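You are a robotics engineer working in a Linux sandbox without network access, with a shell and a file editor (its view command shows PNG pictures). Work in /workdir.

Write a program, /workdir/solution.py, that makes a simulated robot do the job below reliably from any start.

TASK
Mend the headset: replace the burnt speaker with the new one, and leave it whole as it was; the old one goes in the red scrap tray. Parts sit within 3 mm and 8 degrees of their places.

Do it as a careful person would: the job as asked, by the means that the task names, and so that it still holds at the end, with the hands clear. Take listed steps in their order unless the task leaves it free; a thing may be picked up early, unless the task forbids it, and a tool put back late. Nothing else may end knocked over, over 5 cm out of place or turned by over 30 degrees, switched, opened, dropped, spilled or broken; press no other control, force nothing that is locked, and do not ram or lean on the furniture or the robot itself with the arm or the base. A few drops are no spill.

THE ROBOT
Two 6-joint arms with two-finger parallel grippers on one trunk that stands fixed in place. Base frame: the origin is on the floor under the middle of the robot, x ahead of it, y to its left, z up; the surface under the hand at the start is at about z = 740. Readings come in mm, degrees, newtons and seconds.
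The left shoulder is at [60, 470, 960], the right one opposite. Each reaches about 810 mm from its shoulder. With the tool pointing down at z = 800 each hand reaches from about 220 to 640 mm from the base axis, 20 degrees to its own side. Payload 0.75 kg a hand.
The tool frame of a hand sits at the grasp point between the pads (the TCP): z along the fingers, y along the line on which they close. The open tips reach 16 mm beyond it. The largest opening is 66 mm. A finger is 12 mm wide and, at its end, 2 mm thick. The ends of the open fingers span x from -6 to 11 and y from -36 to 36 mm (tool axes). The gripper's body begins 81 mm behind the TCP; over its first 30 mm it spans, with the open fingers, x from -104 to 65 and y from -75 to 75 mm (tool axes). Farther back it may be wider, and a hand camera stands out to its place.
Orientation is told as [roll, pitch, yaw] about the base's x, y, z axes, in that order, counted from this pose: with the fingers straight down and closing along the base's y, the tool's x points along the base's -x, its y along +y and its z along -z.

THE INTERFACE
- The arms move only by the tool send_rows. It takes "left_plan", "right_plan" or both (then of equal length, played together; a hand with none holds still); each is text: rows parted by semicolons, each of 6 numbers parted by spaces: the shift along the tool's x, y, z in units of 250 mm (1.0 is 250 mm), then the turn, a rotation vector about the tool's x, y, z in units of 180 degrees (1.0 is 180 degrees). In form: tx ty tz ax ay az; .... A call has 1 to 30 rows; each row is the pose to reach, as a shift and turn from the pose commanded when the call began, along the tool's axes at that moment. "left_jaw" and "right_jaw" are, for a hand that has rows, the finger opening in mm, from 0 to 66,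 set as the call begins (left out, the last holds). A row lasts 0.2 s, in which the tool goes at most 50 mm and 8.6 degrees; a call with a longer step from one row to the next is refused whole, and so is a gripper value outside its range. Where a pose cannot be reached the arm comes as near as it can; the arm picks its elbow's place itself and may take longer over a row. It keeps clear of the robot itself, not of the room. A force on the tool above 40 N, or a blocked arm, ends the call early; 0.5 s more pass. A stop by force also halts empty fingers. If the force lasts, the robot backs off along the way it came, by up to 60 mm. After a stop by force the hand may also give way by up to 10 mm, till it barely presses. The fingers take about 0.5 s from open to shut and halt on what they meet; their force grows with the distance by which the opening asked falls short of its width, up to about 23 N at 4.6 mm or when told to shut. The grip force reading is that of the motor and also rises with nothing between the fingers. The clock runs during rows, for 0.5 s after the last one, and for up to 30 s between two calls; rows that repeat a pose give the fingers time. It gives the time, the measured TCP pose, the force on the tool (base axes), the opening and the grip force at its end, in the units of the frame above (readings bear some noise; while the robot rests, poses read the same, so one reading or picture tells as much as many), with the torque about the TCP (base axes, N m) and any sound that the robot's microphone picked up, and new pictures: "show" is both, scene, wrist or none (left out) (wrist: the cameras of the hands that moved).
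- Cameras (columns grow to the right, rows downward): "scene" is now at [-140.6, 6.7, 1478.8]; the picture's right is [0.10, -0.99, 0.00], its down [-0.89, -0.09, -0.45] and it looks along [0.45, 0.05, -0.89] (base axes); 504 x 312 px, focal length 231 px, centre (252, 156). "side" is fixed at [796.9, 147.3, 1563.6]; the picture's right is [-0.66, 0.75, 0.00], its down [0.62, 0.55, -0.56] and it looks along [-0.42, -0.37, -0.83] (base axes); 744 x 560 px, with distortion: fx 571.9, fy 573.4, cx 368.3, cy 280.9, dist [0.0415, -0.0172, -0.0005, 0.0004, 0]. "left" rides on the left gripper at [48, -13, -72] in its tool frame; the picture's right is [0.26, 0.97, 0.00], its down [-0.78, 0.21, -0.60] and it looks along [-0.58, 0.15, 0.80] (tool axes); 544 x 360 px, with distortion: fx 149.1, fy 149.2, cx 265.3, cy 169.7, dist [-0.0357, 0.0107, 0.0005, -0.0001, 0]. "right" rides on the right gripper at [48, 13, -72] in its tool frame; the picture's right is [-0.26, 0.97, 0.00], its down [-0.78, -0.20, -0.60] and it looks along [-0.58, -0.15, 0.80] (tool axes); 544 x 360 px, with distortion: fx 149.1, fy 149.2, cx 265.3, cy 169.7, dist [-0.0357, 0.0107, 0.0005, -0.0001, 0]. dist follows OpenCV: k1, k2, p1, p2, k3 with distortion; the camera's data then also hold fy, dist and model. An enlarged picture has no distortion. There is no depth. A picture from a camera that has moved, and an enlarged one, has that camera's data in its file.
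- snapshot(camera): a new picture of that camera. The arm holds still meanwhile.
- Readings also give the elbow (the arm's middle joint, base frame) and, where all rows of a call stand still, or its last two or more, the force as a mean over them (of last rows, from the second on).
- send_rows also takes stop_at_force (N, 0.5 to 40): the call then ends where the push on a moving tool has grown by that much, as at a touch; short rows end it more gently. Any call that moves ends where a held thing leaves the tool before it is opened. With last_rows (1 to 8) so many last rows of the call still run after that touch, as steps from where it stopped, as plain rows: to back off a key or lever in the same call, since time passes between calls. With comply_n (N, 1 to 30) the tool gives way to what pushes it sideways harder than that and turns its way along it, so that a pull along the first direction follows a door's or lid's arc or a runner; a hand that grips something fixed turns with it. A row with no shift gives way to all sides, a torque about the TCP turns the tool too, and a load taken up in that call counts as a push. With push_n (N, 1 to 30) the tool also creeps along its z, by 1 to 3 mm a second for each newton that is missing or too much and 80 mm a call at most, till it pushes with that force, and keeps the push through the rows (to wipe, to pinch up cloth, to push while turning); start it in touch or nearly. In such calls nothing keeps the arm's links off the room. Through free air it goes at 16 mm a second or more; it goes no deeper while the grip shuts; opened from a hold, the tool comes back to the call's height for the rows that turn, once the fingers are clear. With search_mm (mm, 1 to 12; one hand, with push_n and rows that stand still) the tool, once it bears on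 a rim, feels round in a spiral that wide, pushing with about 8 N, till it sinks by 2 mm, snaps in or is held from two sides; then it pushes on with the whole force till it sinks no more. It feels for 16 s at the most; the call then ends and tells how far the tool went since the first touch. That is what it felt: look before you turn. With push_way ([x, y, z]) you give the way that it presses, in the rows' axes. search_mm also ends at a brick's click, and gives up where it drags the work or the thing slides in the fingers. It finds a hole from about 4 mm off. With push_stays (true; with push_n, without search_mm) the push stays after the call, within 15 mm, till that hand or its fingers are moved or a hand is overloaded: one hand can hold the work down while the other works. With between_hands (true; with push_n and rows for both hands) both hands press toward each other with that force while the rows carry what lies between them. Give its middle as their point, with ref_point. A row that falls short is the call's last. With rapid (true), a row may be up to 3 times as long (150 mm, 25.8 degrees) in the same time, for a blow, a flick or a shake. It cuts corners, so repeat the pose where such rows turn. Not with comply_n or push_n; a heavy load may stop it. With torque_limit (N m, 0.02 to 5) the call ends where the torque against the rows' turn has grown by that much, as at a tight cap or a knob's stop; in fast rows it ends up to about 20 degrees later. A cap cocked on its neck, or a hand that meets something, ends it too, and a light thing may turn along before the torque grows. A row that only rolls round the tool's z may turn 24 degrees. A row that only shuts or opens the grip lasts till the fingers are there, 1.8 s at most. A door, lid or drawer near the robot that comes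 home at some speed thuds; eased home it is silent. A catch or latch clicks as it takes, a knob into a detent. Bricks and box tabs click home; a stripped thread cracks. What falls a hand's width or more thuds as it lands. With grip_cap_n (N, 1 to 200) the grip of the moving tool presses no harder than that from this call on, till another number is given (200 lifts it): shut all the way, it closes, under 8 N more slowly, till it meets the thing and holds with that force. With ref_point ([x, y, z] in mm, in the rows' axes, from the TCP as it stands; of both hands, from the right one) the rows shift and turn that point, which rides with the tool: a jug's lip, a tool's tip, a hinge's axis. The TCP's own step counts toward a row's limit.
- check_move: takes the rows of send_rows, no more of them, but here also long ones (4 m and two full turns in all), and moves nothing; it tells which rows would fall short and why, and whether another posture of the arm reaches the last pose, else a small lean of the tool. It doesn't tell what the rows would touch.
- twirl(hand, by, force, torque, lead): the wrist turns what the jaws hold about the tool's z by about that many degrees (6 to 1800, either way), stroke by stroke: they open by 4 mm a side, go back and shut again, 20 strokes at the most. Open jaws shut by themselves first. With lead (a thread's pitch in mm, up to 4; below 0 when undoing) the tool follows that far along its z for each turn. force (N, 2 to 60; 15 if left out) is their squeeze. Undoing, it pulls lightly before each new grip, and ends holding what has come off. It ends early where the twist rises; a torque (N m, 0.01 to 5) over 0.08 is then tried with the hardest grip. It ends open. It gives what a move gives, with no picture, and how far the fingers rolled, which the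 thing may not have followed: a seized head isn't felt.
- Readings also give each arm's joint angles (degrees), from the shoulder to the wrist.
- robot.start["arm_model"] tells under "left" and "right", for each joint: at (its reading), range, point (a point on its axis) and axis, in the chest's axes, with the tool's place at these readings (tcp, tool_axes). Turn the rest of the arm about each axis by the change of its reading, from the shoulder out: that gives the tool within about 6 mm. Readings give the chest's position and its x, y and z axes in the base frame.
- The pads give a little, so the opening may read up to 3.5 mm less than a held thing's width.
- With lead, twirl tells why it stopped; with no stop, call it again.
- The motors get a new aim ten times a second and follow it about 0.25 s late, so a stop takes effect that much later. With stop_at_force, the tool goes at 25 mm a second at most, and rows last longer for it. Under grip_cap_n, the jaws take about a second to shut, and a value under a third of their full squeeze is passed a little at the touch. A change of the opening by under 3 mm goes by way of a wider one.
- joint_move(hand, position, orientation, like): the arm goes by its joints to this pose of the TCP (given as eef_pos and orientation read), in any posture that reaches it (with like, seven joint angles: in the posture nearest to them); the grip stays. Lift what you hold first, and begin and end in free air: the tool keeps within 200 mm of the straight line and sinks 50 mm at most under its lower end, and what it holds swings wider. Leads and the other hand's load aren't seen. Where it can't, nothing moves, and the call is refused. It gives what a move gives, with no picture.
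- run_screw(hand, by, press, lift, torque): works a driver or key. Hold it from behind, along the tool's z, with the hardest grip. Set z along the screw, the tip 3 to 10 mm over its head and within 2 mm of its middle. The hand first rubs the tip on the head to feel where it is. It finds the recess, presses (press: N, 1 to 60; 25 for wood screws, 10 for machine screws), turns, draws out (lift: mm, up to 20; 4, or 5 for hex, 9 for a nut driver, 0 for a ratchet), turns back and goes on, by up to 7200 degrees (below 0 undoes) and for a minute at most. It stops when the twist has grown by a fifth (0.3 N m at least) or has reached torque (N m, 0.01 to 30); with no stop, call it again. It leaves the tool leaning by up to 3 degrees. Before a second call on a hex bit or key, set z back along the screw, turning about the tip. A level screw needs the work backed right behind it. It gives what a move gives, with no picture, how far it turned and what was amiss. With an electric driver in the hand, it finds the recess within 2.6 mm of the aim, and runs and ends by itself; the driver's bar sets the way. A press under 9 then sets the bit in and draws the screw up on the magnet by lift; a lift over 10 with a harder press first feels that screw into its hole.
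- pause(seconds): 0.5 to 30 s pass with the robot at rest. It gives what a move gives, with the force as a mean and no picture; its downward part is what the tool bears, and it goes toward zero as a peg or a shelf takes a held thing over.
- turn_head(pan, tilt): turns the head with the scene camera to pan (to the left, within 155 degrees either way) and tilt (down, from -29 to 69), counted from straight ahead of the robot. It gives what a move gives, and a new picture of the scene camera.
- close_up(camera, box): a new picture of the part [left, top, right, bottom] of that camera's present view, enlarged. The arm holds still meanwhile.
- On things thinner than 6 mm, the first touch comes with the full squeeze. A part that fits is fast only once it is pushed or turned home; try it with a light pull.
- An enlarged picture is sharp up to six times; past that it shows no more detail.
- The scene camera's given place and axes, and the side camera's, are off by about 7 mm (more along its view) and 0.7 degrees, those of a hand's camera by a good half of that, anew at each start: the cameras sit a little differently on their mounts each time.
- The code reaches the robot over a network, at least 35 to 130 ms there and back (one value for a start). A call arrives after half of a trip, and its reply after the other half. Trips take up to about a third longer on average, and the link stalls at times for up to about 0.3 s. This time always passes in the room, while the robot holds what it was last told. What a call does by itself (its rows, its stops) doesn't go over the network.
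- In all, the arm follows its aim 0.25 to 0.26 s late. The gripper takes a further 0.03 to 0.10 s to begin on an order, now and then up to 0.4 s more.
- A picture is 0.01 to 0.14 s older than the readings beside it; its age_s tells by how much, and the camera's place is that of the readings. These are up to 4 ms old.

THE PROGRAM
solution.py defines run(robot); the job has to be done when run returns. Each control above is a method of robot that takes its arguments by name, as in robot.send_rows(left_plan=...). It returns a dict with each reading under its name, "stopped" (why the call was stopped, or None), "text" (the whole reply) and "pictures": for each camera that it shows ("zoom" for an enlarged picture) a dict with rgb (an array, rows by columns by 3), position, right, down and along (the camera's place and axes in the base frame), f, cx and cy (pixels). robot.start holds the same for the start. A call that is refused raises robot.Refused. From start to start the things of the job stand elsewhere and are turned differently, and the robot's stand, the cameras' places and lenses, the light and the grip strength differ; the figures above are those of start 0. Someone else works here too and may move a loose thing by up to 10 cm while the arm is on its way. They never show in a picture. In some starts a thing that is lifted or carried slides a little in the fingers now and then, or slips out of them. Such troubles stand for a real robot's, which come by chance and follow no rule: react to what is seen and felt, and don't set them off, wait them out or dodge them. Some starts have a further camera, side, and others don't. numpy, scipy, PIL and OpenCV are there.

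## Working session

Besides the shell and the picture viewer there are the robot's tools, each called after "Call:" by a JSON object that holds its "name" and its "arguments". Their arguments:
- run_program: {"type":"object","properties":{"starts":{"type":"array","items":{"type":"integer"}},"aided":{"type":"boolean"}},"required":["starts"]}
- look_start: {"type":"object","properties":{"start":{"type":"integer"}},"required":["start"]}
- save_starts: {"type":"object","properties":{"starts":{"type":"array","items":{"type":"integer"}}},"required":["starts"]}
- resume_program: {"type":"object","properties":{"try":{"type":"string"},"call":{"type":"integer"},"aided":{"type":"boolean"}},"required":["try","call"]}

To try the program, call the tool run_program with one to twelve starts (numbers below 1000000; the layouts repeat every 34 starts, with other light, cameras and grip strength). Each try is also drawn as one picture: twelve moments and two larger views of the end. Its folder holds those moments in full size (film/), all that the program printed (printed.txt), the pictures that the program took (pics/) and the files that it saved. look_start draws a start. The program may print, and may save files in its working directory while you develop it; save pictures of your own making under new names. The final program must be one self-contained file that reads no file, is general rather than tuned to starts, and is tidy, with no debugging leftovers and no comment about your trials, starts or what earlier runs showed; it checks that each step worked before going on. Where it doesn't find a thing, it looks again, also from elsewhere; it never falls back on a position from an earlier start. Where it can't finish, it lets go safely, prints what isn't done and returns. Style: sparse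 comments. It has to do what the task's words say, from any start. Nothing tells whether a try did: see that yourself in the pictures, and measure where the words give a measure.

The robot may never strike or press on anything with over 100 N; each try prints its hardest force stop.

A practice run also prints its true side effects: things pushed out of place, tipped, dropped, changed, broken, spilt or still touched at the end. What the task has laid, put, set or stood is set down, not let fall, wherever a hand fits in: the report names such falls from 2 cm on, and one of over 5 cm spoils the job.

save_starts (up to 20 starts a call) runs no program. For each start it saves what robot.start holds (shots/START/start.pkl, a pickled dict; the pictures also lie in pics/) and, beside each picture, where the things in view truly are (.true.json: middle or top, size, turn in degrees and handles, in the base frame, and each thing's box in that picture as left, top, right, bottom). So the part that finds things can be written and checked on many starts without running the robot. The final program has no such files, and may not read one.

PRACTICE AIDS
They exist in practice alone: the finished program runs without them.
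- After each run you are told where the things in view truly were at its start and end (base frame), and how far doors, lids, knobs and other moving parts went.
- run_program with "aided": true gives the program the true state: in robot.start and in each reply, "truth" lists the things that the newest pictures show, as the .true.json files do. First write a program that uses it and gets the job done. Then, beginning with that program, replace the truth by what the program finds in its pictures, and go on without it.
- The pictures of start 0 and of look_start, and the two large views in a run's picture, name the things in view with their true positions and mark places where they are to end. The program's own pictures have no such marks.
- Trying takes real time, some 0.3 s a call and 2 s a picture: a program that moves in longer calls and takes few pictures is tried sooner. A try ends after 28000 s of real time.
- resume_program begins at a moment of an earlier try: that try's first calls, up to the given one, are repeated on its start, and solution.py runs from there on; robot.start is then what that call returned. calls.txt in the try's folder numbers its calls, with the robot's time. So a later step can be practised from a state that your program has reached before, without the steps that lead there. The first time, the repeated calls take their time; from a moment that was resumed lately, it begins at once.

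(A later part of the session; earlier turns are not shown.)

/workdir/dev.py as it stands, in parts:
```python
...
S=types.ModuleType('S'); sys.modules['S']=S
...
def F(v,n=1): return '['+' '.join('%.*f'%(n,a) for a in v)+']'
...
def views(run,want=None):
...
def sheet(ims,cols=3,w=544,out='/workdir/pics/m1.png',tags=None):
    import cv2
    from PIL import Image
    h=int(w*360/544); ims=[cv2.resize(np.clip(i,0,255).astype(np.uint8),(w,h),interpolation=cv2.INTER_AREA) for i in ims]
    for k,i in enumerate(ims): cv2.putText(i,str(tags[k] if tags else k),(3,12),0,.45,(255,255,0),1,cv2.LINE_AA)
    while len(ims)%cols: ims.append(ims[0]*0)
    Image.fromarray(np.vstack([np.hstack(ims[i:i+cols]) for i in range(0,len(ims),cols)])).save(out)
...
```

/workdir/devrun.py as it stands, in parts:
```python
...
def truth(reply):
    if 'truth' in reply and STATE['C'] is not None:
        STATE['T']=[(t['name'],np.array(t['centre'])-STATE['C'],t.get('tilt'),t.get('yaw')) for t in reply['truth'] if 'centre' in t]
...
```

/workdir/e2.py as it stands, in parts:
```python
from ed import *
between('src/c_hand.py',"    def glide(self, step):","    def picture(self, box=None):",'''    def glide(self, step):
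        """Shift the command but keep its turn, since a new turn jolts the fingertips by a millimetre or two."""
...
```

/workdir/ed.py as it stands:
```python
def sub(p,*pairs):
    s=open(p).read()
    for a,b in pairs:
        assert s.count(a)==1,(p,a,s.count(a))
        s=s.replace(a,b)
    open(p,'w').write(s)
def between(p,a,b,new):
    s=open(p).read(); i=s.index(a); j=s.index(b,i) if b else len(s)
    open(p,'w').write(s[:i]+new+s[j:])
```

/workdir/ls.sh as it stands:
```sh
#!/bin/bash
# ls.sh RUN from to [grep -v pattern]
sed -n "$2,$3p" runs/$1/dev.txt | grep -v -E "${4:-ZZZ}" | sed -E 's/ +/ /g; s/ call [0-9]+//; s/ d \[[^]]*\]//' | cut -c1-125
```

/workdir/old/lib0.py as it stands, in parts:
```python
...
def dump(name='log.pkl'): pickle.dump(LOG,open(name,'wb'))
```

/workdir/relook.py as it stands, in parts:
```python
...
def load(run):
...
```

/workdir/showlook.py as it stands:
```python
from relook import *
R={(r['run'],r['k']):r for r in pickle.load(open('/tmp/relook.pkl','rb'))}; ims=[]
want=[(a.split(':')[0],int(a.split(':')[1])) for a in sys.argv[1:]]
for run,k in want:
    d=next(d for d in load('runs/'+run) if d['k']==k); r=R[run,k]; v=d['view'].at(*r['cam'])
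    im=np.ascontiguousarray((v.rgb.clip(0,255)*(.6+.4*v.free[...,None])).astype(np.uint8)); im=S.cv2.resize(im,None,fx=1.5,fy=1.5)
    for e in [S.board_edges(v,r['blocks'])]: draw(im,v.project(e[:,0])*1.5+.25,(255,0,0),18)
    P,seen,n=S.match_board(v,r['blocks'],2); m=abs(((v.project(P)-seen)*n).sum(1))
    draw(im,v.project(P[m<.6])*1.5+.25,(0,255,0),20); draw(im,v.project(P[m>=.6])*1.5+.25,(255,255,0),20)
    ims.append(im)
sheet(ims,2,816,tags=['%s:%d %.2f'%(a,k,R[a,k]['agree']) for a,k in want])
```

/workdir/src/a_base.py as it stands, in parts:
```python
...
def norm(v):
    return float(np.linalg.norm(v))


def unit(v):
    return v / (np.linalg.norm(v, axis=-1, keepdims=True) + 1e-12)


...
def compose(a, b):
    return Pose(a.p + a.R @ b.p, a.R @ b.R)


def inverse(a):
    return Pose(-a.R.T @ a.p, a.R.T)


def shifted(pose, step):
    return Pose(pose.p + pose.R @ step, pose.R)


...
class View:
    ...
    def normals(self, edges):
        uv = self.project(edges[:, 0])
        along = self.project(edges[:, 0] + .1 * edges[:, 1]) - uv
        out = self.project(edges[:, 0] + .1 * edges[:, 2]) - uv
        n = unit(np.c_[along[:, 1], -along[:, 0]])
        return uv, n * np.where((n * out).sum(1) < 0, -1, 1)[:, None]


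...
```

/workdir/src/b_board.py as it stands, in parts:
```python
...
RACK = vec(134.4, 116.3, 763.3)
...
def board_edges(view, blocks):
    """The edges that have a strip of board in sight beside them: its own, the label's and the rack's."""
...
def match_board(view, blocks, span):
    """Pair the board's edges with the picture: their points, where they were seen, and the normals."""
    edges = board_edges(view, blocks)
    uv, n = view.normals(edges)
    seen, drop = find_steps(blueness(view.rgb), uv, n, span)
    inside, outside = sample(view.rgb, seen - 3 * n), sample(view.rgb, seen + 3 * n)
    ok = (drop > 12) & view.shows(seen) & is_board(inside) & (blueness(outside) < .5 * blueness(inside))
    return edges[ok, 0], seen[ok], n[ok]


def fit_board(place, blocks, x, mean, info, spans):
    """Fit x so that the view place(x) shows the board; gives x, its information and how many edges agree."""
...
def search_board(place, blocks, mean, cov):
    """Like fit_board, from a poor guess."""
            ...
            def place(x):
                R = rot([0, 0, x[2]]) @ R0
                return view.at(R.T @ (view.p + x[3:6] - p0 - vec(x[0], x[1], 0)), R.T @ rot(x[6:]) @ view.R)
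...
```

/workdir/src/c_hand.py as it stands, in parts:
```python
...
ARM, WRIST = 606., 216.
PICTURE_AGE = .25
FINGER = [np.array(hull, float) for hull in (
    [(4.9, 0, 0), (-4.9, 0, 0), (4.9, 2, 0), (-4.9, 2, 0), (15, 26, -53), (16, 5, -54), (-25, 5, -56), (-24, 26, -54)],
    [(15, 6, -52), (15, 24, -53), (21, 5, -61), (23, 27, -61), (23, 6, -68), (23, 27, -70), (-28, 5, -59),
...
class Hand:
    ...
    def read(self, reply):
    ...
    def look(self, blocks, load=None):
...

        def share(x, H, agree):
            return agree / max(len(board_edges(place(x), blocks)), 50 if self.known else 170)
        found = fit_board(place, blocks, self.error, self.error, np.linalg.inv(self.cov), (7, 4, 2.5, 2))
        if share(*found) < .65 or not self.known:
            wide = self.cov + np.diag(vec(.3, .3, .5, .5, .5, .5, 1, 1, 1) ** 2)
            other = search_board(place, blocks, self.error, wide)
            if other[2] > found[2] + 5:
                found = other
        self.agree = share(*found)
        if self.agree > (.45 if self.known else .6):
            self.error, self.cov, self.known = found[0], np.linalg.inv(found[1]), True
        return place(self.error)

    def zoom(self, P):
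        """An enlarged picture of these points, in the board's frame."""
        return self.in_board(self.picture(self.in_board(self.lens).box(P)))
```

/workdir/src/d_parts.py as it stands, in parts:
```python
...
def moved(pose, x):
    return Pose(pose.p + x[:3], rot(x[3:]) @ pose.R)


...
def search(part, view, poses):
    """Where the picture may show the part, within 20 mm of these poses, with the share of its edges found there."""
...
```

View /workdir/pics/m1.png

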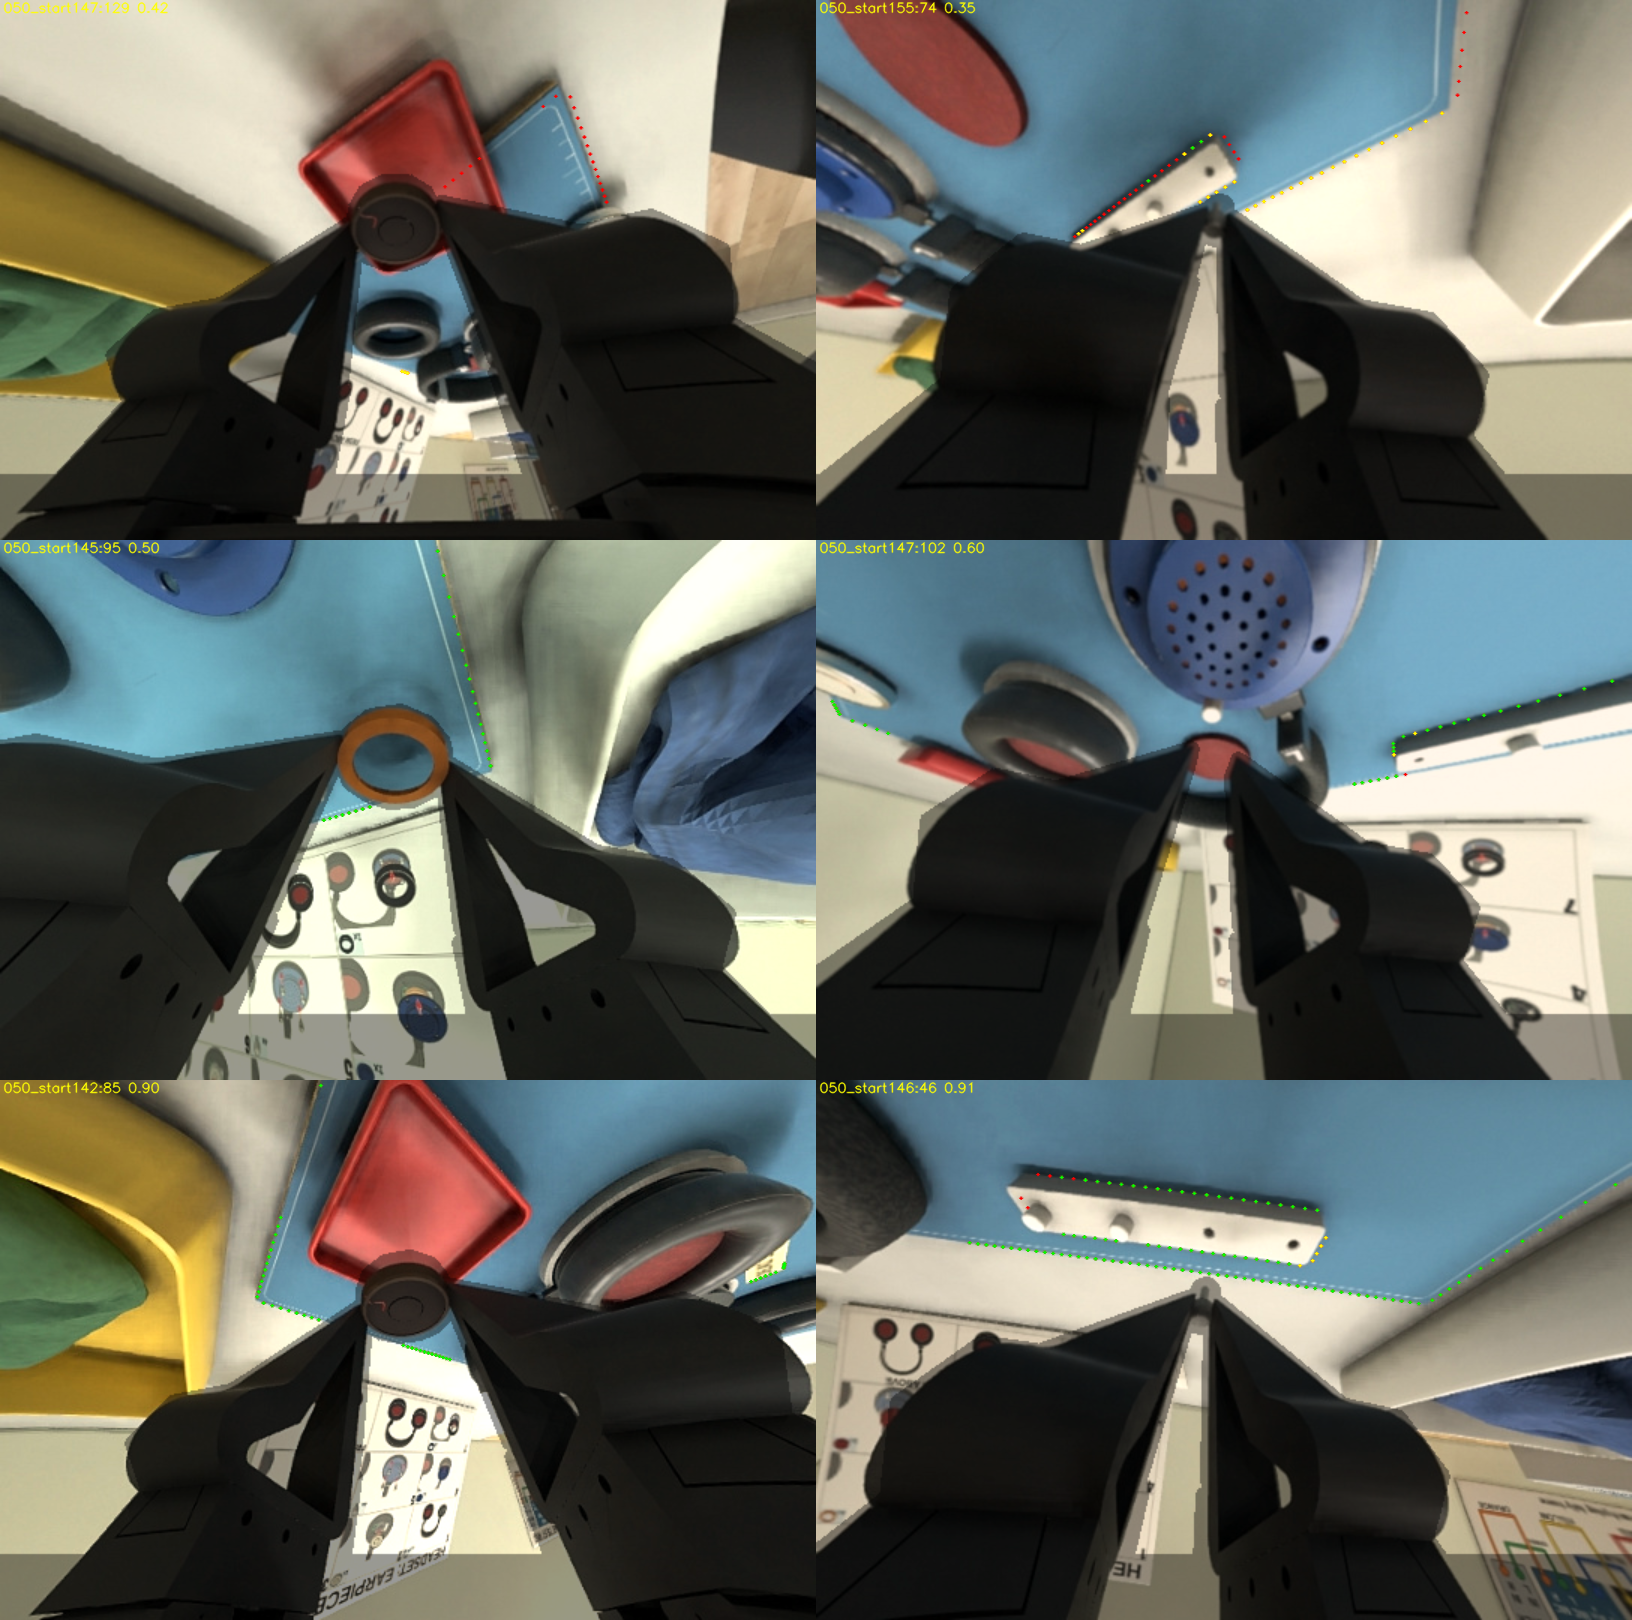

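```bash
cd /workdir; cat > acc.py <<'EOF'
"""Accuracy of the hand's pose: parts fitted in the zoom right after a look, against the truth."""
from dev import *
R={(r['run'],r['k']):r for r in pickle.load(open('/tmp/relook.pkl','rb'))}; E={}
KEY={'PLATE':'plate','GASKET':'gasket','SPEAKER':'speaker','SCREEN':'screen'}
for run in sorted({a for a,_ in R}):
    f='runs/%s/meta.pkl'%run
    if not os.path.exists(f):
        out=[]
        with open('runs/%s/views.pkl'%run,'rb') as g:
            while True:
                try: d=pickle.load(g)
                except EOFError: break
                d.pop('view'); out.append(d)
        pickle.dump(out,open(f,'wb'))
    M=pickle.load(open(f,'rb'))
    for k,(a,b) in enumerate(zip(M,M[1:])):
        if a['tag']!='look' or b['tag']!='zoom' or a['side']!=b['side'] or abs(a['q']-b['q']).max()>.3: continue
        T=S.compose(R[run,k]['pose'],S.inverse(a['pose']))
        for name,P,q,_ in b['fits']:
            if q<.65: continue
            if name=='RACK_TOP': t=S.RACK
            elif name in KEY:
                c=[t[1] for t in b['truth'] if KEY[name] in t[0]]
                if not c: continue
                t=min(c,key=lambda c:S.norm(c-P.p))
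            else: continue
            if S.norm(P.p-t)<35: E.setdefault('rack' if name=='RACK_TOP' else 'cup' if S.norm(t[:2])<20 else 'other',[]).append(np.r_[P.p-t,S.compose(T,P).p-t])
for g,e in E.items():
    e=np.array(e); m=np.median(e,0); print(g,len(e),'median',F(m[:3]),F(m[3:]),'p68',F(np.percentile(abs(e-m),68,0)),'p97',F(np.percentile(abs(e-m),97,0)))
EOF
python3 acc.py
```

```text
cup 181 median [-0.8 -0.5 1.8] [-0.9 -0.8 1.7] p68 [0.6 0.8 0.5 0.6 0.7 0.5] p97 [1.3 1.8 1.2 1.3 1.6 1.1]
other 100 median [-0.5 0.5 1.2] [-0.2 0.7 0.7] p68 [1.2 0.8 0.8 1.1 0.8 0.7] p97 [2.0 2.4 2.1 1.8 2.7 1.4]
rack 66 median [-1.3 0.5 2.2] [-1.5 0.5 2.6] p68 [0.9 0.8 1.3 0.8 1.3 1.1] p97 [1.8 2.1 2.2 1.6 2.3 2.9]
```

```bash
cd /workdir; python3 - <<'EOF'
from ed import *
sub('src/b_board.py',('''    """Pair the board's edges with the picture: their points, where they were seen, and the normals."""''','''    """Pair the board's edges with the picture: their points, where they were seen, and the weighted normals."""'''),
('''    return edges[ok, 0], seen[ok], n[ok]
''','''    # The shadow at the foot of the rack blurs that edge.
    n[(abs(edges[:, 0] - RACK + 12 * UP) < (13, 74, 2)).all(1)] *= .35
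    return edges[ok, 0], seen[ok], n[ok]
'''))
between('src/c_hand.py','        def share(x, H, agree):','    def zoom(','''        def share(x, H, agree):
            return agree / max(len(board_edges(place(x), blocks)), 30 if self.known else 150)
        found = fit_board(place, blocks, self.error, self.error, np.linalg.inv(self.cov), (7, 4, 2.5, 2))
        # If little agrees, the arm may be farther off than thought, or the board may have moved.
        for doubt, least in ((ARM_DOUBT, 20), (BOARD_DOUBT, 55)):
            if share(*found) < .78 or not self.known:
                other = search_board(place, blocks, self.error, self.cov + np.diag(doubt ** 2))
                if other[2] > max(1.15 * found[2], least) and share(*other) > .7:
                    found = other
        self.agree = share(*found)
        if self.agree > .55:
            self.error, self.cov, self.known = found[0], np.linalg.inv(found[1]), True
        return place(self.error)

''')
sub('src/c_hand.py',('PICTURE_AGE = .25\n','PICTURE_AGE = .25\nARM_DOUBT, BOARD_DOUBT = vec(.3, .3, .5, .5, .5, .5, 1, 1, 1), vec(1.5, .3, .5, .5, .5, .5, 12, 12, 1)\n'))
EOF
time OMP_NUM_THREADS=1 python3 relook.py 050_start14,050_start155,050_start157,050_start151; python3 acc.py;  OMP_NUM_THREADS=1 python3 relook.py 050_start115,050_start136,050_start150,046,048; python3 acc.py
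```

```text
449 agree [0.77 0.86 0.91 0.95 0.98] jump [1.49 2.79 3.3  4.35 9.21] diff [0.18 1.96 2.71]
first [0.84 0.84 0.86 0.87 0.89 0.9 ]
J 050_start142 91 0.96 [-7.7 2.9 -4.2] diff [0.1 -0.0 -0.1]
J 050_start142 85 0.93 [8.0 1.1 4.1] diff [0.0 -0.0 -0.1]
J 050_start142 89 1.00 [-0.5 -6.5 -0.1] diff [0.1 -0.2 -0.3]
J 050_start141 84 0.98 [3.8 -1.9 3.8] diff [-0.1 0.1 -0.2]
J 050_start142 165 0.98 [1.2 -0.9 4.2] diff [0.9 -0.5 -1.1]
J 050_start147 44 0.96 [0.5 4.2 0.2] diff [-0.1 -0.1 0.2]
J 050_start142 39 0.99 [1.0 0.2 -4.0] diff [0.0 -0.0 0.0]
J 050_start142 170 0.99 [-0.4 3.5 -1.8] diff [0.1 -0.0 -0.1]
J 050_start147 129 0.70 [-1.7 2.5 2.6] diff [0.0 0.0 0.1]
J 050_start146 208 1.00 [1.8 -0.3 3.5] diff [-0.3 0.3 0.3]
050_start147:131=0.53 050_start155:74=0.64 050_start147:129=0.70 050_start147:130=0.70 050_start155:34=0.77 050_start147:188=0.77 050_start155:179=0.77 050_start155:20=0.79 050_start155:46=0.80 050_start142:15=0.80 050_start157:206=0.80 050_start157:88=0.81
cup 181 median [-0.8 -0.5 1.8] [-0.9 -0.7 1.7] p68 [0.6 0.8 0.5 0.5 0.7 0.5] p97 [1.3 1.8 1.2 1.3 1.6 1.2]
other 100 median [-0.5 0.5 1.2] [-0.3 0.6 0.8] p68 [1.2 0.8 0.8 1.0 0.8 0.7] p97 [2.0 2.4 2.1 1.7 2.5 1.3]
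rack 66 median [-1.3 0.5 2.2] [-0.8 0.6 1.5] p68 [0.9 0.8 1.3 0.5 0.5 0.7] p97 [1.8 2.1 2.2 1.2 1.3 1.5]
990 agree [0.76 0.86 0.9  0.95 0.98] jump [ 1.16  2.68  3.12  4.78 17.17] diff [ 0.2   2.75 30.2 ]
first [0.85 0.87 0.87 0.9  0.9  0.9 ]
J 050_start150 320 0.97 [-1.1 17.1 0.1] diff [-11.8 34.0 -22.4]
J 050_start136 172 0.80 [8.7 7.3 -6.5] diff [7.4 12.1 -5.7]
J 050_start150 324 0.85 [-6.1 6.4 0.3] diff [0.2 0.6 -0.3]
J 050_start136 170 0.77 [4.3 1.3 5.6] diff [1.0 0.9 -1.4]
J 046_start8 13 0.97 [2.9 -0.5 4.8] diff [-0.0 -0.0 -0.0]
J 050_start150 318 0.80 [-5.3 -1.4 -0.2] diff [-13.8 17.3 -24.9]
J 046_start24 154 0.94 [1.4 -2.3 4.4] diff [-0.1 -0.0 0.2]
J 046_start24 33 0.99 [2.2 -2.5 3.7] diff [-0.4 -0.2 0.6]
J 046_start16 220 0.96 [1.0 -2.1 4.3] diff [1.1 -1.1 -1.5]
J 048_start24 44 0.99 [-1.5 4.1 -2.3] diff [-0.0 0.0 -0.0]
046_start11:101=0.53 046_start11:99=0.60 046_start11:100=0.67 046_start11:7=0.70 048_start1:24=0.72 046_start3:147=0.73 046_start3:20=0.73 048_start0:107=0.74 048_start1:112=0.75 046_start20:51=0.76 048_start5:104=0.77 050_start136:170=0.77
cup 350 median [-0.8 -0.7 1.9] [-0.8 -0.8 1.9] p68 [0.7 0.8 0.5 0.7 0.7 0.5] p97 [1.6 2.1 1.8 1.5 1.8 1.5]
other 154 median [-0.6 -0.6 1.2] [-0.6 -0.4 1.2] p68 [0.9 1.3 0.9 0.8 1.2 0.8] p97 [6.3 15.6 13.5 1.8 2.3 1.4]
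rack 149 median [-0.6 0.2 1.6] [-0.6 0.5 1.5] p68 [1.2 1.1 1.4 0.5 0.7 0.7] p97 [2.5 2.8 3.6 1.2 2.3 1.7]
real	0m17.066s
user	0m32.657s
sys	0m0.332s
```

```bash
cd /workdir; ./ls.sh 050_start151 990 1050 "go |zoom|look"; grep -h "SEATED" runs/050_*/dev.txt | grep -v "TRUE \[[^]]*7[78][0-9]\] t0 y-[89][0-9].0 cup XXX" | awk '{$1="";print}' | grep "False" | cut -c1-150
```

```text
 575.0 grip 0 -> 45.4
 576.6 INSERT
 580.7 fit GASKET [3.4 -0.9 806.4] t[1.3 0.6] y-0.7 q0.55
 580.7 fit GASKET [3.4 -0.9 806.5] t[1.5 0.6] y-0.7 q0.52
 580.7 held [-0.8 0.2 -1.9] up 12 [3.4 -0.9 806.4] t[1.3 0.6] y-0.7 TRUE [4 0 806] t2 y-90.0
 580.7 fit CUP [-0.4 1.1 771.7] t[1.0 -0.0] y-1.0 q0.83
 580.7 CLOSE_IN
 583.2 fit GASKET [1.4 3.1 795.3] t[1.7 -0.1] y-0.7 q0.54
 583.2 fit GASKET [1.8 2.9 795.3] t[0.9 -1.4] y-0.6 q0.60
 583.2 held [-1.0 0.2 -2.1] up 10 [1.8 2.9 795.3] t[0.9 -1.4] y-0.6 TRUE [2 4 794] t2 y-90.0
 583.2 fit CUP [-0.5 1.0 771.9] t[0.9 -0.1] y-1.0 q0.70
 584.6 l glide [-1.0 -1.8 -3.9] miss [-1.2 0.9 -1.6] at [-0.9 2.3 787.5] 
 585.5 l glide [-0.2 -1.2 -3.4] miss [-0.5 1.4 -1.5] at [-1.7 2.5 782.6] 
 585.5 fit GASKET [-1.4 2.2 785.2] t[1.3 -0.6] y-0.7 q0.75
 585.5 fit GASKET [-1.4 2.2 785.2] t[1.3 -0.5] y-0.7 q0.75
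 585.5 held [-0.8 -0.0 -2.4] up 11 [-1.4 2.2 785.2] t[1.3 -0.6] y-0.7 TRUE [-1 3 784] t3 y-90.0
 585.5 fit CUP [-0.3 1.0 771.5] t[0.9 0.3] y-1.3 q0.63
 587.7 fit GASKET [1.9 1.7 794.5] t[1.0 0.2] y-0.7 q0.60
 587.7 fit GASKET [1.6 1.9 794.5] t[2.0 1.6] y-0.7 q0.54
 587.7 held [-0.9 0.2 -1.9] up 10 [1.9 1.7 794.5] t[1.0 0.2] y-0.7 TRUE [2 3 794] t3 y-88.0
 587.7 fit CUP [-0.6 0.7 771.8] t[0.7 -0.1] y-1.1 q0.70
 589.1 l glide [-1.2 -0.8 -3.1] miss [0.0 -0.3 0.4] at [0.2 0.9 789.7] 
 590.0 l glide [-1.4 -0.0 -5.4] miss [0.5 0.6 0.8] at [-0.7 1.5 785.1] 
 590.0 fit GASKET [-0.3 1.3 787.4] t[1.8 1.3] y-0.7 q0.75
 590.0 held [-0.6 -0.0 -2.2] up 12 [-0.3 1.3 787.4] t[1.8 1.3] y-0.7 TRUE [0 2 786] t3 y-88.0
 590.0 fit CUP [-0.3 1.0 771.9] t[0.5 -0.4] y-1.1 q0.66
 591.3 l glide [0.0 -0.0 -2.5] miss [-0.8 -0.2 -1.3] at [-1.2 1.2 781.4] 
 592.2 l glide [0.0 -0.0 -2.1] miss [-0.2 -0.2 0.9] at [-1.4 1.0 780.2] 
 593.0 l glide [0.0 -0.0 -2.5] miss [0.8 -0.6 2.0] at [-0.6 0.4 779.7] 
 593.9 l glide [0.0 -0.0 -2.3] miss [-0.1 0.3 0.9] at [-0.7 0.7 778.3] 
 594.7 l glide [-1.6 2.0 -1.6] miss [1.3 -1.9 -1.2] at [-1.1 0.8 775.5] LOADED
 594.7 lowered, short 0.4
 594.7 fit GASKET [0.2 -0.2 779.5] t[-1.0 -2.7] y-0.5 q0.58
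 594.7 fit GASKET [-1.4 0.8 779.5] t[-4.8 -8.3] y-0.1 q0.82
 594.7 held [-0.5 -0.0 -3.8] up 1 [-1.4 0.8 779.5] t[-4.8 -8.3] y-0.1 TRUE [-1 2 778] t8 y-88.0
 594.7 fit CUP [-0.5 0.8 771.2] t[0.6 -0.1] y-1.0 q0.69
 596.7 grip 54 -> 54.5
 599.3 fit GASKET [-1.6 0.8 779.4] t[-3.0 -9.8] y-1.0 q0.82
 599.3 fit CUP [-0.4 1.0 771.8] t[0.9 0.1] y-1.0 q0.81
 599.3 fit CRADLE [-1.7 -0.7 758.0] t[0.0 -0.1] y0.0 q0.98
 599.3 SEATED False [-1.6 0.8 779.4] t[-3.0 -9.8] y-1.0 TRUE [-1 2 778] t9 y-88.0 cup [-0.4 1.0 771.8] t[0.9 0.1] y-1.0 perch
 599.3 === CARRY gasket
 SEATED False [-1.5 -1.7 779.1] t[6.7 -8.3] y-1.2 TRUE [0 0 778] t9 y-91.0 cup [-0.7 -0.5 771.7] t[0.4 0.1] y-0.4 perch [1.4 0.9 13.7]
 SEATED False [-2.0 1.2 778.9] t[-4.0 -7.6] y-0.7 TRUE [-1 2 778] t8 y-91.0 cup [-0.6 0.9 770.7] t[0.7 0.7] y-0.7 perch [1.4 1.7 13.5]
 SEATED False [-1.1 1.6 779.5] t[-4.2 -5.7] y-1.6 TRUE [0 2 778] t6 y-92.0 cup [-0.5 1.5 771.7] t[0.7 0.9] y-1.3 perch [1.7 2.2 13.7]
 SEATED False [-0.6 0.4 779.1] t[-3.7 -5.9] y-2.3 TRUE [1 2 778] t6 y-94.0 cup [-0.5 0.4 771.3] t[0.7 0.9] y-2.0 perch [1.7 1.9 13.6]
 SEATED False [-0.9 2.4 778.8] t[-5.7 -7.0] y-1.0 TRUE [0 3 778] t8 y-93.0 cup [0.1 1.9 770.6] t[0.4 0.6] y-1.0 perch [1.8 2.2 13.8]
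 SEATED False [-1.5 1.6 780.0] t[-4.4 -7.5] y-1.2 TRUE [0 2 778] t8 y-92.0 cup [-0.4 1.4 771.9] t[0.6 0.2] y-1.3 perch [1.4 1.8 13.5]
 SEATED False [-2.3 1.4 779.9] t[-4.5 -9.3] y-1.1 TRUE [-1 2 778] t10 y-92.0 cup [-0.8 0.9 771.8] t[0.7 -0.0] y-1.0 perch [1.3 1.6 13.4]
 SEATED False [-0.1 2.4 781.8] t[-6.6 -7.3] y-0.7 TRUE [0 3 778] t9 y-93.0 cup [0.8 1.6 773.6] t[0.4 0.0] y-1.4 perch [1.4 1.9 13.5]
 SEATED False [-0.6 -0.9 778.5] t[4.4 -5.1] y-1.1 TRUE [0 1 777] t6 y-92.0 cup [-0.7 -0.5 771.5] t[0.4 0.1] y-1.1 perch [1.4 1.0 13.8]
 SEATED False [-0.1 2.6 774.6] t[1.8 -1.2] y-1.4 TRUE [2 1 770] t0 y-35.0 cup [0.5 1.6 770.6] t[0.2 0.6] y-1.4 perch [2.3 2.3 13.4]
 SEATED False [-1.2 2.6 779.7] t[-5.2 -6.6] y-1.5 TRUE [0 3 778] t7 y-96.0 cup [-0.1 1.9 771.5] t[0.6 0.8] y-1.5 perch [1.9 2.3 13.8]
 SEATED False [-1.5 2.7 779.6] t[-5.1 -7.3] y-1.0 TRUE [0 2 778] t9 y-96.0 cup [0.0 2.0 771.2] t[0.2 0.7] y-1.0 perch [1.9 2.1 13.4]
 SEATED False [-1.1 2.8 779.3] t[-7.2 -6.1] y-1.3 TRUE [0 3 778] t8 y-96.0 cup [0.0 1.8 770.9] t[0.3 0.6] y-1.2 perch [1.9 2.2 13.4]
 SEATED False [0.3 1.2 780.2] t[0.3 -0.4] y-1.2 TRUE [-33 19 768] t29 y-18.0 cup [0.4 1.2 770.2] t[0.3 -0.4] y-1.2 perch [1.8 2.0 13.0]
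 SEATED False [-1.6 0.8 779.4] t[-3.0 -9.8] y-1.0 TRUE [-1 2 778] t9 y-88.0 cup [-0.4 1.0 771.8] t[0.9 0.1] y-1.0 perch [1.3 1.7 13.9]
 SEATED False [-0.5 -0.2 778.7] t[-0.8 -7.7] y-1.2 TRUE [0 1 778] t6 y-87.0 cup [-0.7 0.1 771.2] t[0.5 -0.1] y-1.2 perch [1.2 1.4 13.8]
 SEATED False [-1.2 0.7 778.7] t[-3.3 -9.1] y-0.9 TRUE [-1 2 778] t9 y-88.0 cup [-0.3 0.6 771.1] t[0.9 0.2] y-1.1 perch [1.3 1.6 13.7]
 SEATED False [-1.4 0.6 778.5] t[-3.4 -9.8] y-1.4 TRUE [-1 2 778] t9 y-89.0 cup [-0.3 0.7 771.1] t[0.8 0.3] y-1.4 perch [1.3 1.7 13.8]
 SEATED False [0.0 0.6 779.0] t[-4.2 -5.6] y-1.4 TRUE [1 2 777] t6 y-88.0 cup [-0.5 0.7 771.7] t[0.8 0.3] y-1.4 perch [1.3 1.7 13.7]
 SEATED False [-0.8 0.3 778.3] t[-3.3 -6.8] y-1.4 TRUE [0 2 777] t7 y-89.0 cup [-0.5 0.3 771.0] t[0.7 0.2] y-1.4 perch [1.2 1.6 13.7]
 SEATED False [-1.2 2.3 779.1] t[-6.0 -6.0] y-0.8 TRUE [0 2 778] t8 y-92.0 cup [-0.5 1.5 770.6] t[0.7 0.2] y-0.6 perch [1.5 1.7 13.0]
```

```bash
cd /workdir; cat > gk.py <<'EOF'
from dev import *
import re
ims=[];tags=[]
for run in sorted(glob.glob('runs/050_*')+glob.glob('runs/046_*')):
    L=open(run+'/dev.txt').read().split('\n'); jobs=[];cur=None;part=None;ins=False
    for l in L:
        if 'CARRY' in l: part='gasket' in l; ins=False
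        if not part: continue
        if 'INSERT' in l: ins=True; cur=dict(z=[],low=None); 
        if not ins: continue
        m=re.search(r'zoom #(\d+)',l)
        if m: cur['z'].append(int(m[1]))
        if 'glide' in l: cur['at']=np.array(re.search(r'at \[(.*?)\]',l)[1].split(),float); cur.setdefault('path',[]).append(cur['at'])
        if 'lowered' in l: cur['low']=cur['z'][-1]; cur['n']=len(cur['path'])
        if 'SEATED' in l: cur['ok']='True' in l; jobs.append(cur); ins=False
    V={d['k']:d for d in views(run,lambda d:any(d['k'] in (j['low'],j['low']+1,j['z'][-1]) for j in jobs))}
    for j in jobs:
        d=V[j['low']]; v=d['view']; g=max([f for f in d['fits'] if f[0]=='GASKET'],key=lambda f:f[2])[1]; c=[f for f in d['fits'] if f[0]=='CUP'][-1][1]
        s,q=S.fit(S.SPEAKER,v,S.shifted(c,S.UP),(1.5,1.5,.3,1,1,.1),[(S.GASKET,g)])
        R=d['pose'].R; f=S.unit(-R[:,0]*(1,1,0)); B=np.array([f,np.cross(S.UP,f)])
        foot=S.shifted(g,-3.5*S.UP).p; after=V[j['low']+1]; drift=after['pose'].p-d['pose'].p
        e=V[j['z'][-1]]; ge=[f for f in e['fits'] if f[0]=='GASKET'][0][1]; ce=[f for f in e['fits'] if f[0]=='CUP'][-1][1]
        print(run[5:],d['side'][0],'OK ' if j['ok'] else 'BAD','foot-cup',F(B@(foot-c.p)),'spk-cup',F(B@(s.p-c.p)),'q%.2f'%q,'drift',F(B@drift),'end-cup',F(B@(ge.p-ce.p)),'%.1f'%(ge.p-ce.p)[2],'normal',F(B@ge.R[:,2]*57.3,0))
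        if '151' in run and len(ims)<6:
            for dd,gg in ((d,g),(after,None),(e,None)): ims.append(dd['view'].rgb); tags.append(dd['k'])
sheet(ims,3,640,tags=tags)
EOF
python3 gk.py
```

```text
046_start11 r OK  foot-cup [-0.1 -0.7] spk-cup [0.0 0.0] q0.67 drift [0.0 0.4] end-cup [-0.5 -0.4] 6.0 normal [-1 -0]
046_start12 l BAD foot-cup [-0.6 0.1] spk-cup [0.1 -0.5] q0.71 drift [-0.3 -0.2] end-cup [-1.5 -0.1] 8.4 normal [-10 -0]
046_start12 l OK  foot-cup [0.4 0.6] spk-cup [0.5 -0.5] q0.86 drift [0.1 -0.6] end-cup [-0.1 -0.2] 5.9 normal [-1 -0]
046_start16 l OK  foot-cup [0.0 -0.7] spk-cup [0.7 -0.4] q0.90 drift [0.1 0.1] end-cup [0.1 -0.4] 5.9 normal [-1 -1]
046_start16 l OK  foot-cup [0.7 -0.5] spk-cup [0.5 -0.4] q0.78 drift [-0.3 -0.3] end-cup [0.3 -0.8] 6.4 normal [-0 -0]
046_start2 l OK  foot-cup [-0.4 0.0] spk-cup [0.2 -0.1] q0.87 drift [0.8 -0.0] end-cup [-0.6 -0.3] 6.6 normal [0 -0]
046_start20 r OK  foot-cup [-0.3 -0.6] spk-cup [0.2 0.2] q0.84 drift [1.4 0.3] end-cup [-0.3 -0.1] 5.6 normal [-1 0]
046_start24 l OK  foot-cup [0.0 0.2] spk-cup [-0.0 -0.1] q0.72 drift [-0.3 -0.7] end-cup [-0.6 -0.5] 6.5 normal [0 -0]
046_start27 l OK  foot-cup [-0.2 0.5] spk-cup [0.6 0.6] q0.71 drift [-0.2 -0.3] end-cup [-1.0 -0.0] 7.2 normal [1 0]
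046_start3 l BAD foot-cup [-0.6 0.2] spk-cup [0.8 0.3] q0.83 drift [0.9 0.3] end-cup [0.0 0.2] 7.7 normal [-7 -0]
046_start3 l OK  foot-cup [-0.5 0.6] spk-cup [0.7 -0.1] q0.82 drift [0.3 -1.1] end-cup [-0.4 -0.2] 6.0 normal [-0 -0]
046_start31 l BAD foot-cup [-0.5 -0.2] spk-cup [0.6 0.3] q0.87 drift [0.3 0.5] end-cup [-0.1 -0.0] 7.6 normal [-7 -1]
046_start31 l OK  foot-cup [-0.1 -0.4] spk-cup [0.1 0.3] q0.89 drift [0.1 0.1] end-cup [-0.5 -0.3] 6.1 normal [-0 -0]
046_start8 r OK  foot-cup [-0.5 -0.5] spk-cup [1.0 -1.6] q0.35 drift [-0.3 -0.3] end-cup [-1.1 -0.1] 6.5 normal [-0 -0]
050_start115 l OK  foot-cup [-0.8 0.1] spk-cup [-0.3 0.1] q0.50 drift [1.0 -0.5] end-cup [-0.8 -0.3] 6.8 normal [1 0]
050_start136 r BAD foot-cup [-0.9 -0.0] spk-cup [0.4 -0.6] q0.71 drift [-0.1 -0.5] end-cup [-1.5 -0.1] 7.4 normal [-10 3]
050_start136 r OK  foot-cup [-0.5 -0.1] spk-cup [0.0 -0.5] q0.80 drift [0.7 -0.8] end-cup [-0.6 -0.5] 5.7 normal [-1 -0]
050_start140 l BAD foot-cup [-0.4 -0.6] spk-cup [0.3 0.4] q0.76 drift [-0.1 0.2] end-cup [-1.3 -0.6] 8.3 normal [-8 -2]
050_start140 l OK  foot-cup [-0.5 0.6] spk-cup [0.6 0.7] q0.73 drift [0.9 -0.4] end-cup [-0.3 0.1] 6.2 normal [-0 -0]
050_start141 l OK  foot-cup [-0.1 0.4] spk-cup [0.6 0.1] q0.85 drift [0.5 0.3] end-cup [-0.3 0.3] 6.0 normal [-0 -0]
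050_start142 l BAD foot-cup [-0.7 0.3] spk-cup [0.3 0.1] q0.60 drift [0.5 -0.9] end-cup [-0.5 -0.4] 7.8 normal [-7 -2]
050_start142 l BAD foot-cup [-0.2 0.5] spk-cup [-0.3 0.2] q0.68 drift [0.6 -0.3] end-cup [-0.0 -0.0] 7.8 normal [-7 -1]
050_start142 l OK  foot-cup [0.4 -0.4] spk-cup [0.6 0.2] q0.73 drift [0.8 0.2] end-cup [-0.1 -0.3] 6.4 normal [-0 -0]
050_start145 l BAD foot-cup [-1.0 -0.1] spk-cup [0.9 0.1] q0.91 drift [0.3 -0.1] end-cup [-1.1 -0.2] 8.2 normal [-9 -0]
050_start145 l OK  foot-cup [-0.2 -0.1] spk-cup [0.1 -0.1] q0.86 drift [0.6 0.0] end-cup [-0.0 -0.4] 5.9 normal [-0 0]
050_start146 l BAD foot-cup [-1.1 -0.5] spk-cup [0.8 0.1] q0.89 drift [0.4 -0.0] end-cup [-0.9 -0.5] 8.0 normal [-9 -1]
050_start146 l BAD foot-cup [-0.4 0.1] spk-cup [0.7 -0.2] q0.87 drift [-0.2 -0.7] end-cup [-1.4 -0.3] 8.2 normal [-10 -1]
050_start146 l BAD foot-cup [-0.2 0.1] spk-cup [0.6 0.1] q0.88 drift [-0.3 -0.3] end-cup [-1.3 0.0] 8.2 normal [-10 0]
050_start146 l OK  foot-cup [0.9 -0.4] spk-cup [0.3 -0.2] q0.77 drift [-0.1 -0.1] end-cup [0.3 -0.5] 6.2 normal [-1 -0]
050_start147 r BAD foot-cup [-0.1 -0.1] spk-cup [0.6 -0.4] q0.72 drift [0.1 -0.0] end-cup [-0.3 -0.3] 6.9 normal [-7 1]
050_start147 r OK  foot-cup [0.3 -0.7] spk-cup [-0.5 -0.5] q0.75 drift [-0.2 -0.4] end-cup [0.4 -0.6] 5.5 normal [-1 0]
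050_start150 l BAD foot-cup [-1.0 -0.5] spk-cup [0.9 -0.3] q0.68 drift [0.4 -0.2] end-cup [-1.2 -0.4] 8.2 normal [-8 -2]
050_start150 l BAD foot-cup [-1.2 0.1] spk-cup [0.6 -0.1] q0.71 drift [0.3 -0.6] end-cup [-1.6 -0.4] 8.4 normal [-9 -1]
050_start150 l BAD foot-cup [-0.5 0.1] spk-cup [0.5 0.0] q0.84 drift [0.1 -0.3] end-cup [-1.5 -0.2] 8.4 normal [-9 -0]
050_start150 l OK  foot-cup [-0.7 -0.2] spk-cup [0.5 0.2] q0.79 drift [0.6 0.0] end-cup [-0.8 -0.3] 6.6 normal [-0 -0]
050_start151 l BAD foot-cup [-0.3 0.2] spk-cup [0.4 0.4] q0.83 drift [-0.0 -1.2] end-cup [-0.6 -1.0] 7.6 normal [-9 -5]
050_start151 l BAD foot-cup [-0.8 -0.1] spk-cup [-0.1 0.2] q0.78 drift [0.5 -0.6] end-cup [0.4 -0.2] 7.5 normal [-7 -2]
050_start151 l BAD foot-cup [-0.5 -0.7] spk-cup [0.8 -0.1] q0.84 drift [0.5 0.2] end-cup [-0.8 -0.5] 7.6 normal [-9 -3]
050_start151 l BAD foot-cup [-0.4 -0.8] spk-cup [0.4 -0.2] q0.86 drift [0.1 0.4] end-cup [-0.7 -0.8] 7.4 normal [-10 -4]
050_start151 l BAD foot-cup [0.0 0.2] spk-cup [0.2 -0.0] q0.78 drift [0.7 0.2] end-cup [0.4 0.2] 7.3 normal [-7 -0]
050_start151 l BAD foot-cup [-0.1 -0.4] spk-cup [0.4 -0.3] q0.70 drift [0.0 0.4] end-cup [-0.2 -0.2] 7.4 normal [-7 -2]
050_start155 l OK  foot-cup [-0.8 0.7] spk-cup [0.5 0.5] q0.72 drift [0.7 -0.8] end-cup [-0.1 -0.3] 6.7 normal [-0 -0]
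050_start157 l BAD foot-cup [-0.3 0.6] spk-cup [0.4 0.7] q0.78 drift [0.1 -0.4] end-cup [-1.0 0.1] 8.5 normal [-8 1]
050_start157 l OK  foot-cup [-0.3 -0.6] spk-cup [0.4 -0.2] q0.75 drift [0.2 0.5] end-cup [-0.8 -0.2] 6.6 normal [-0 -0]
```

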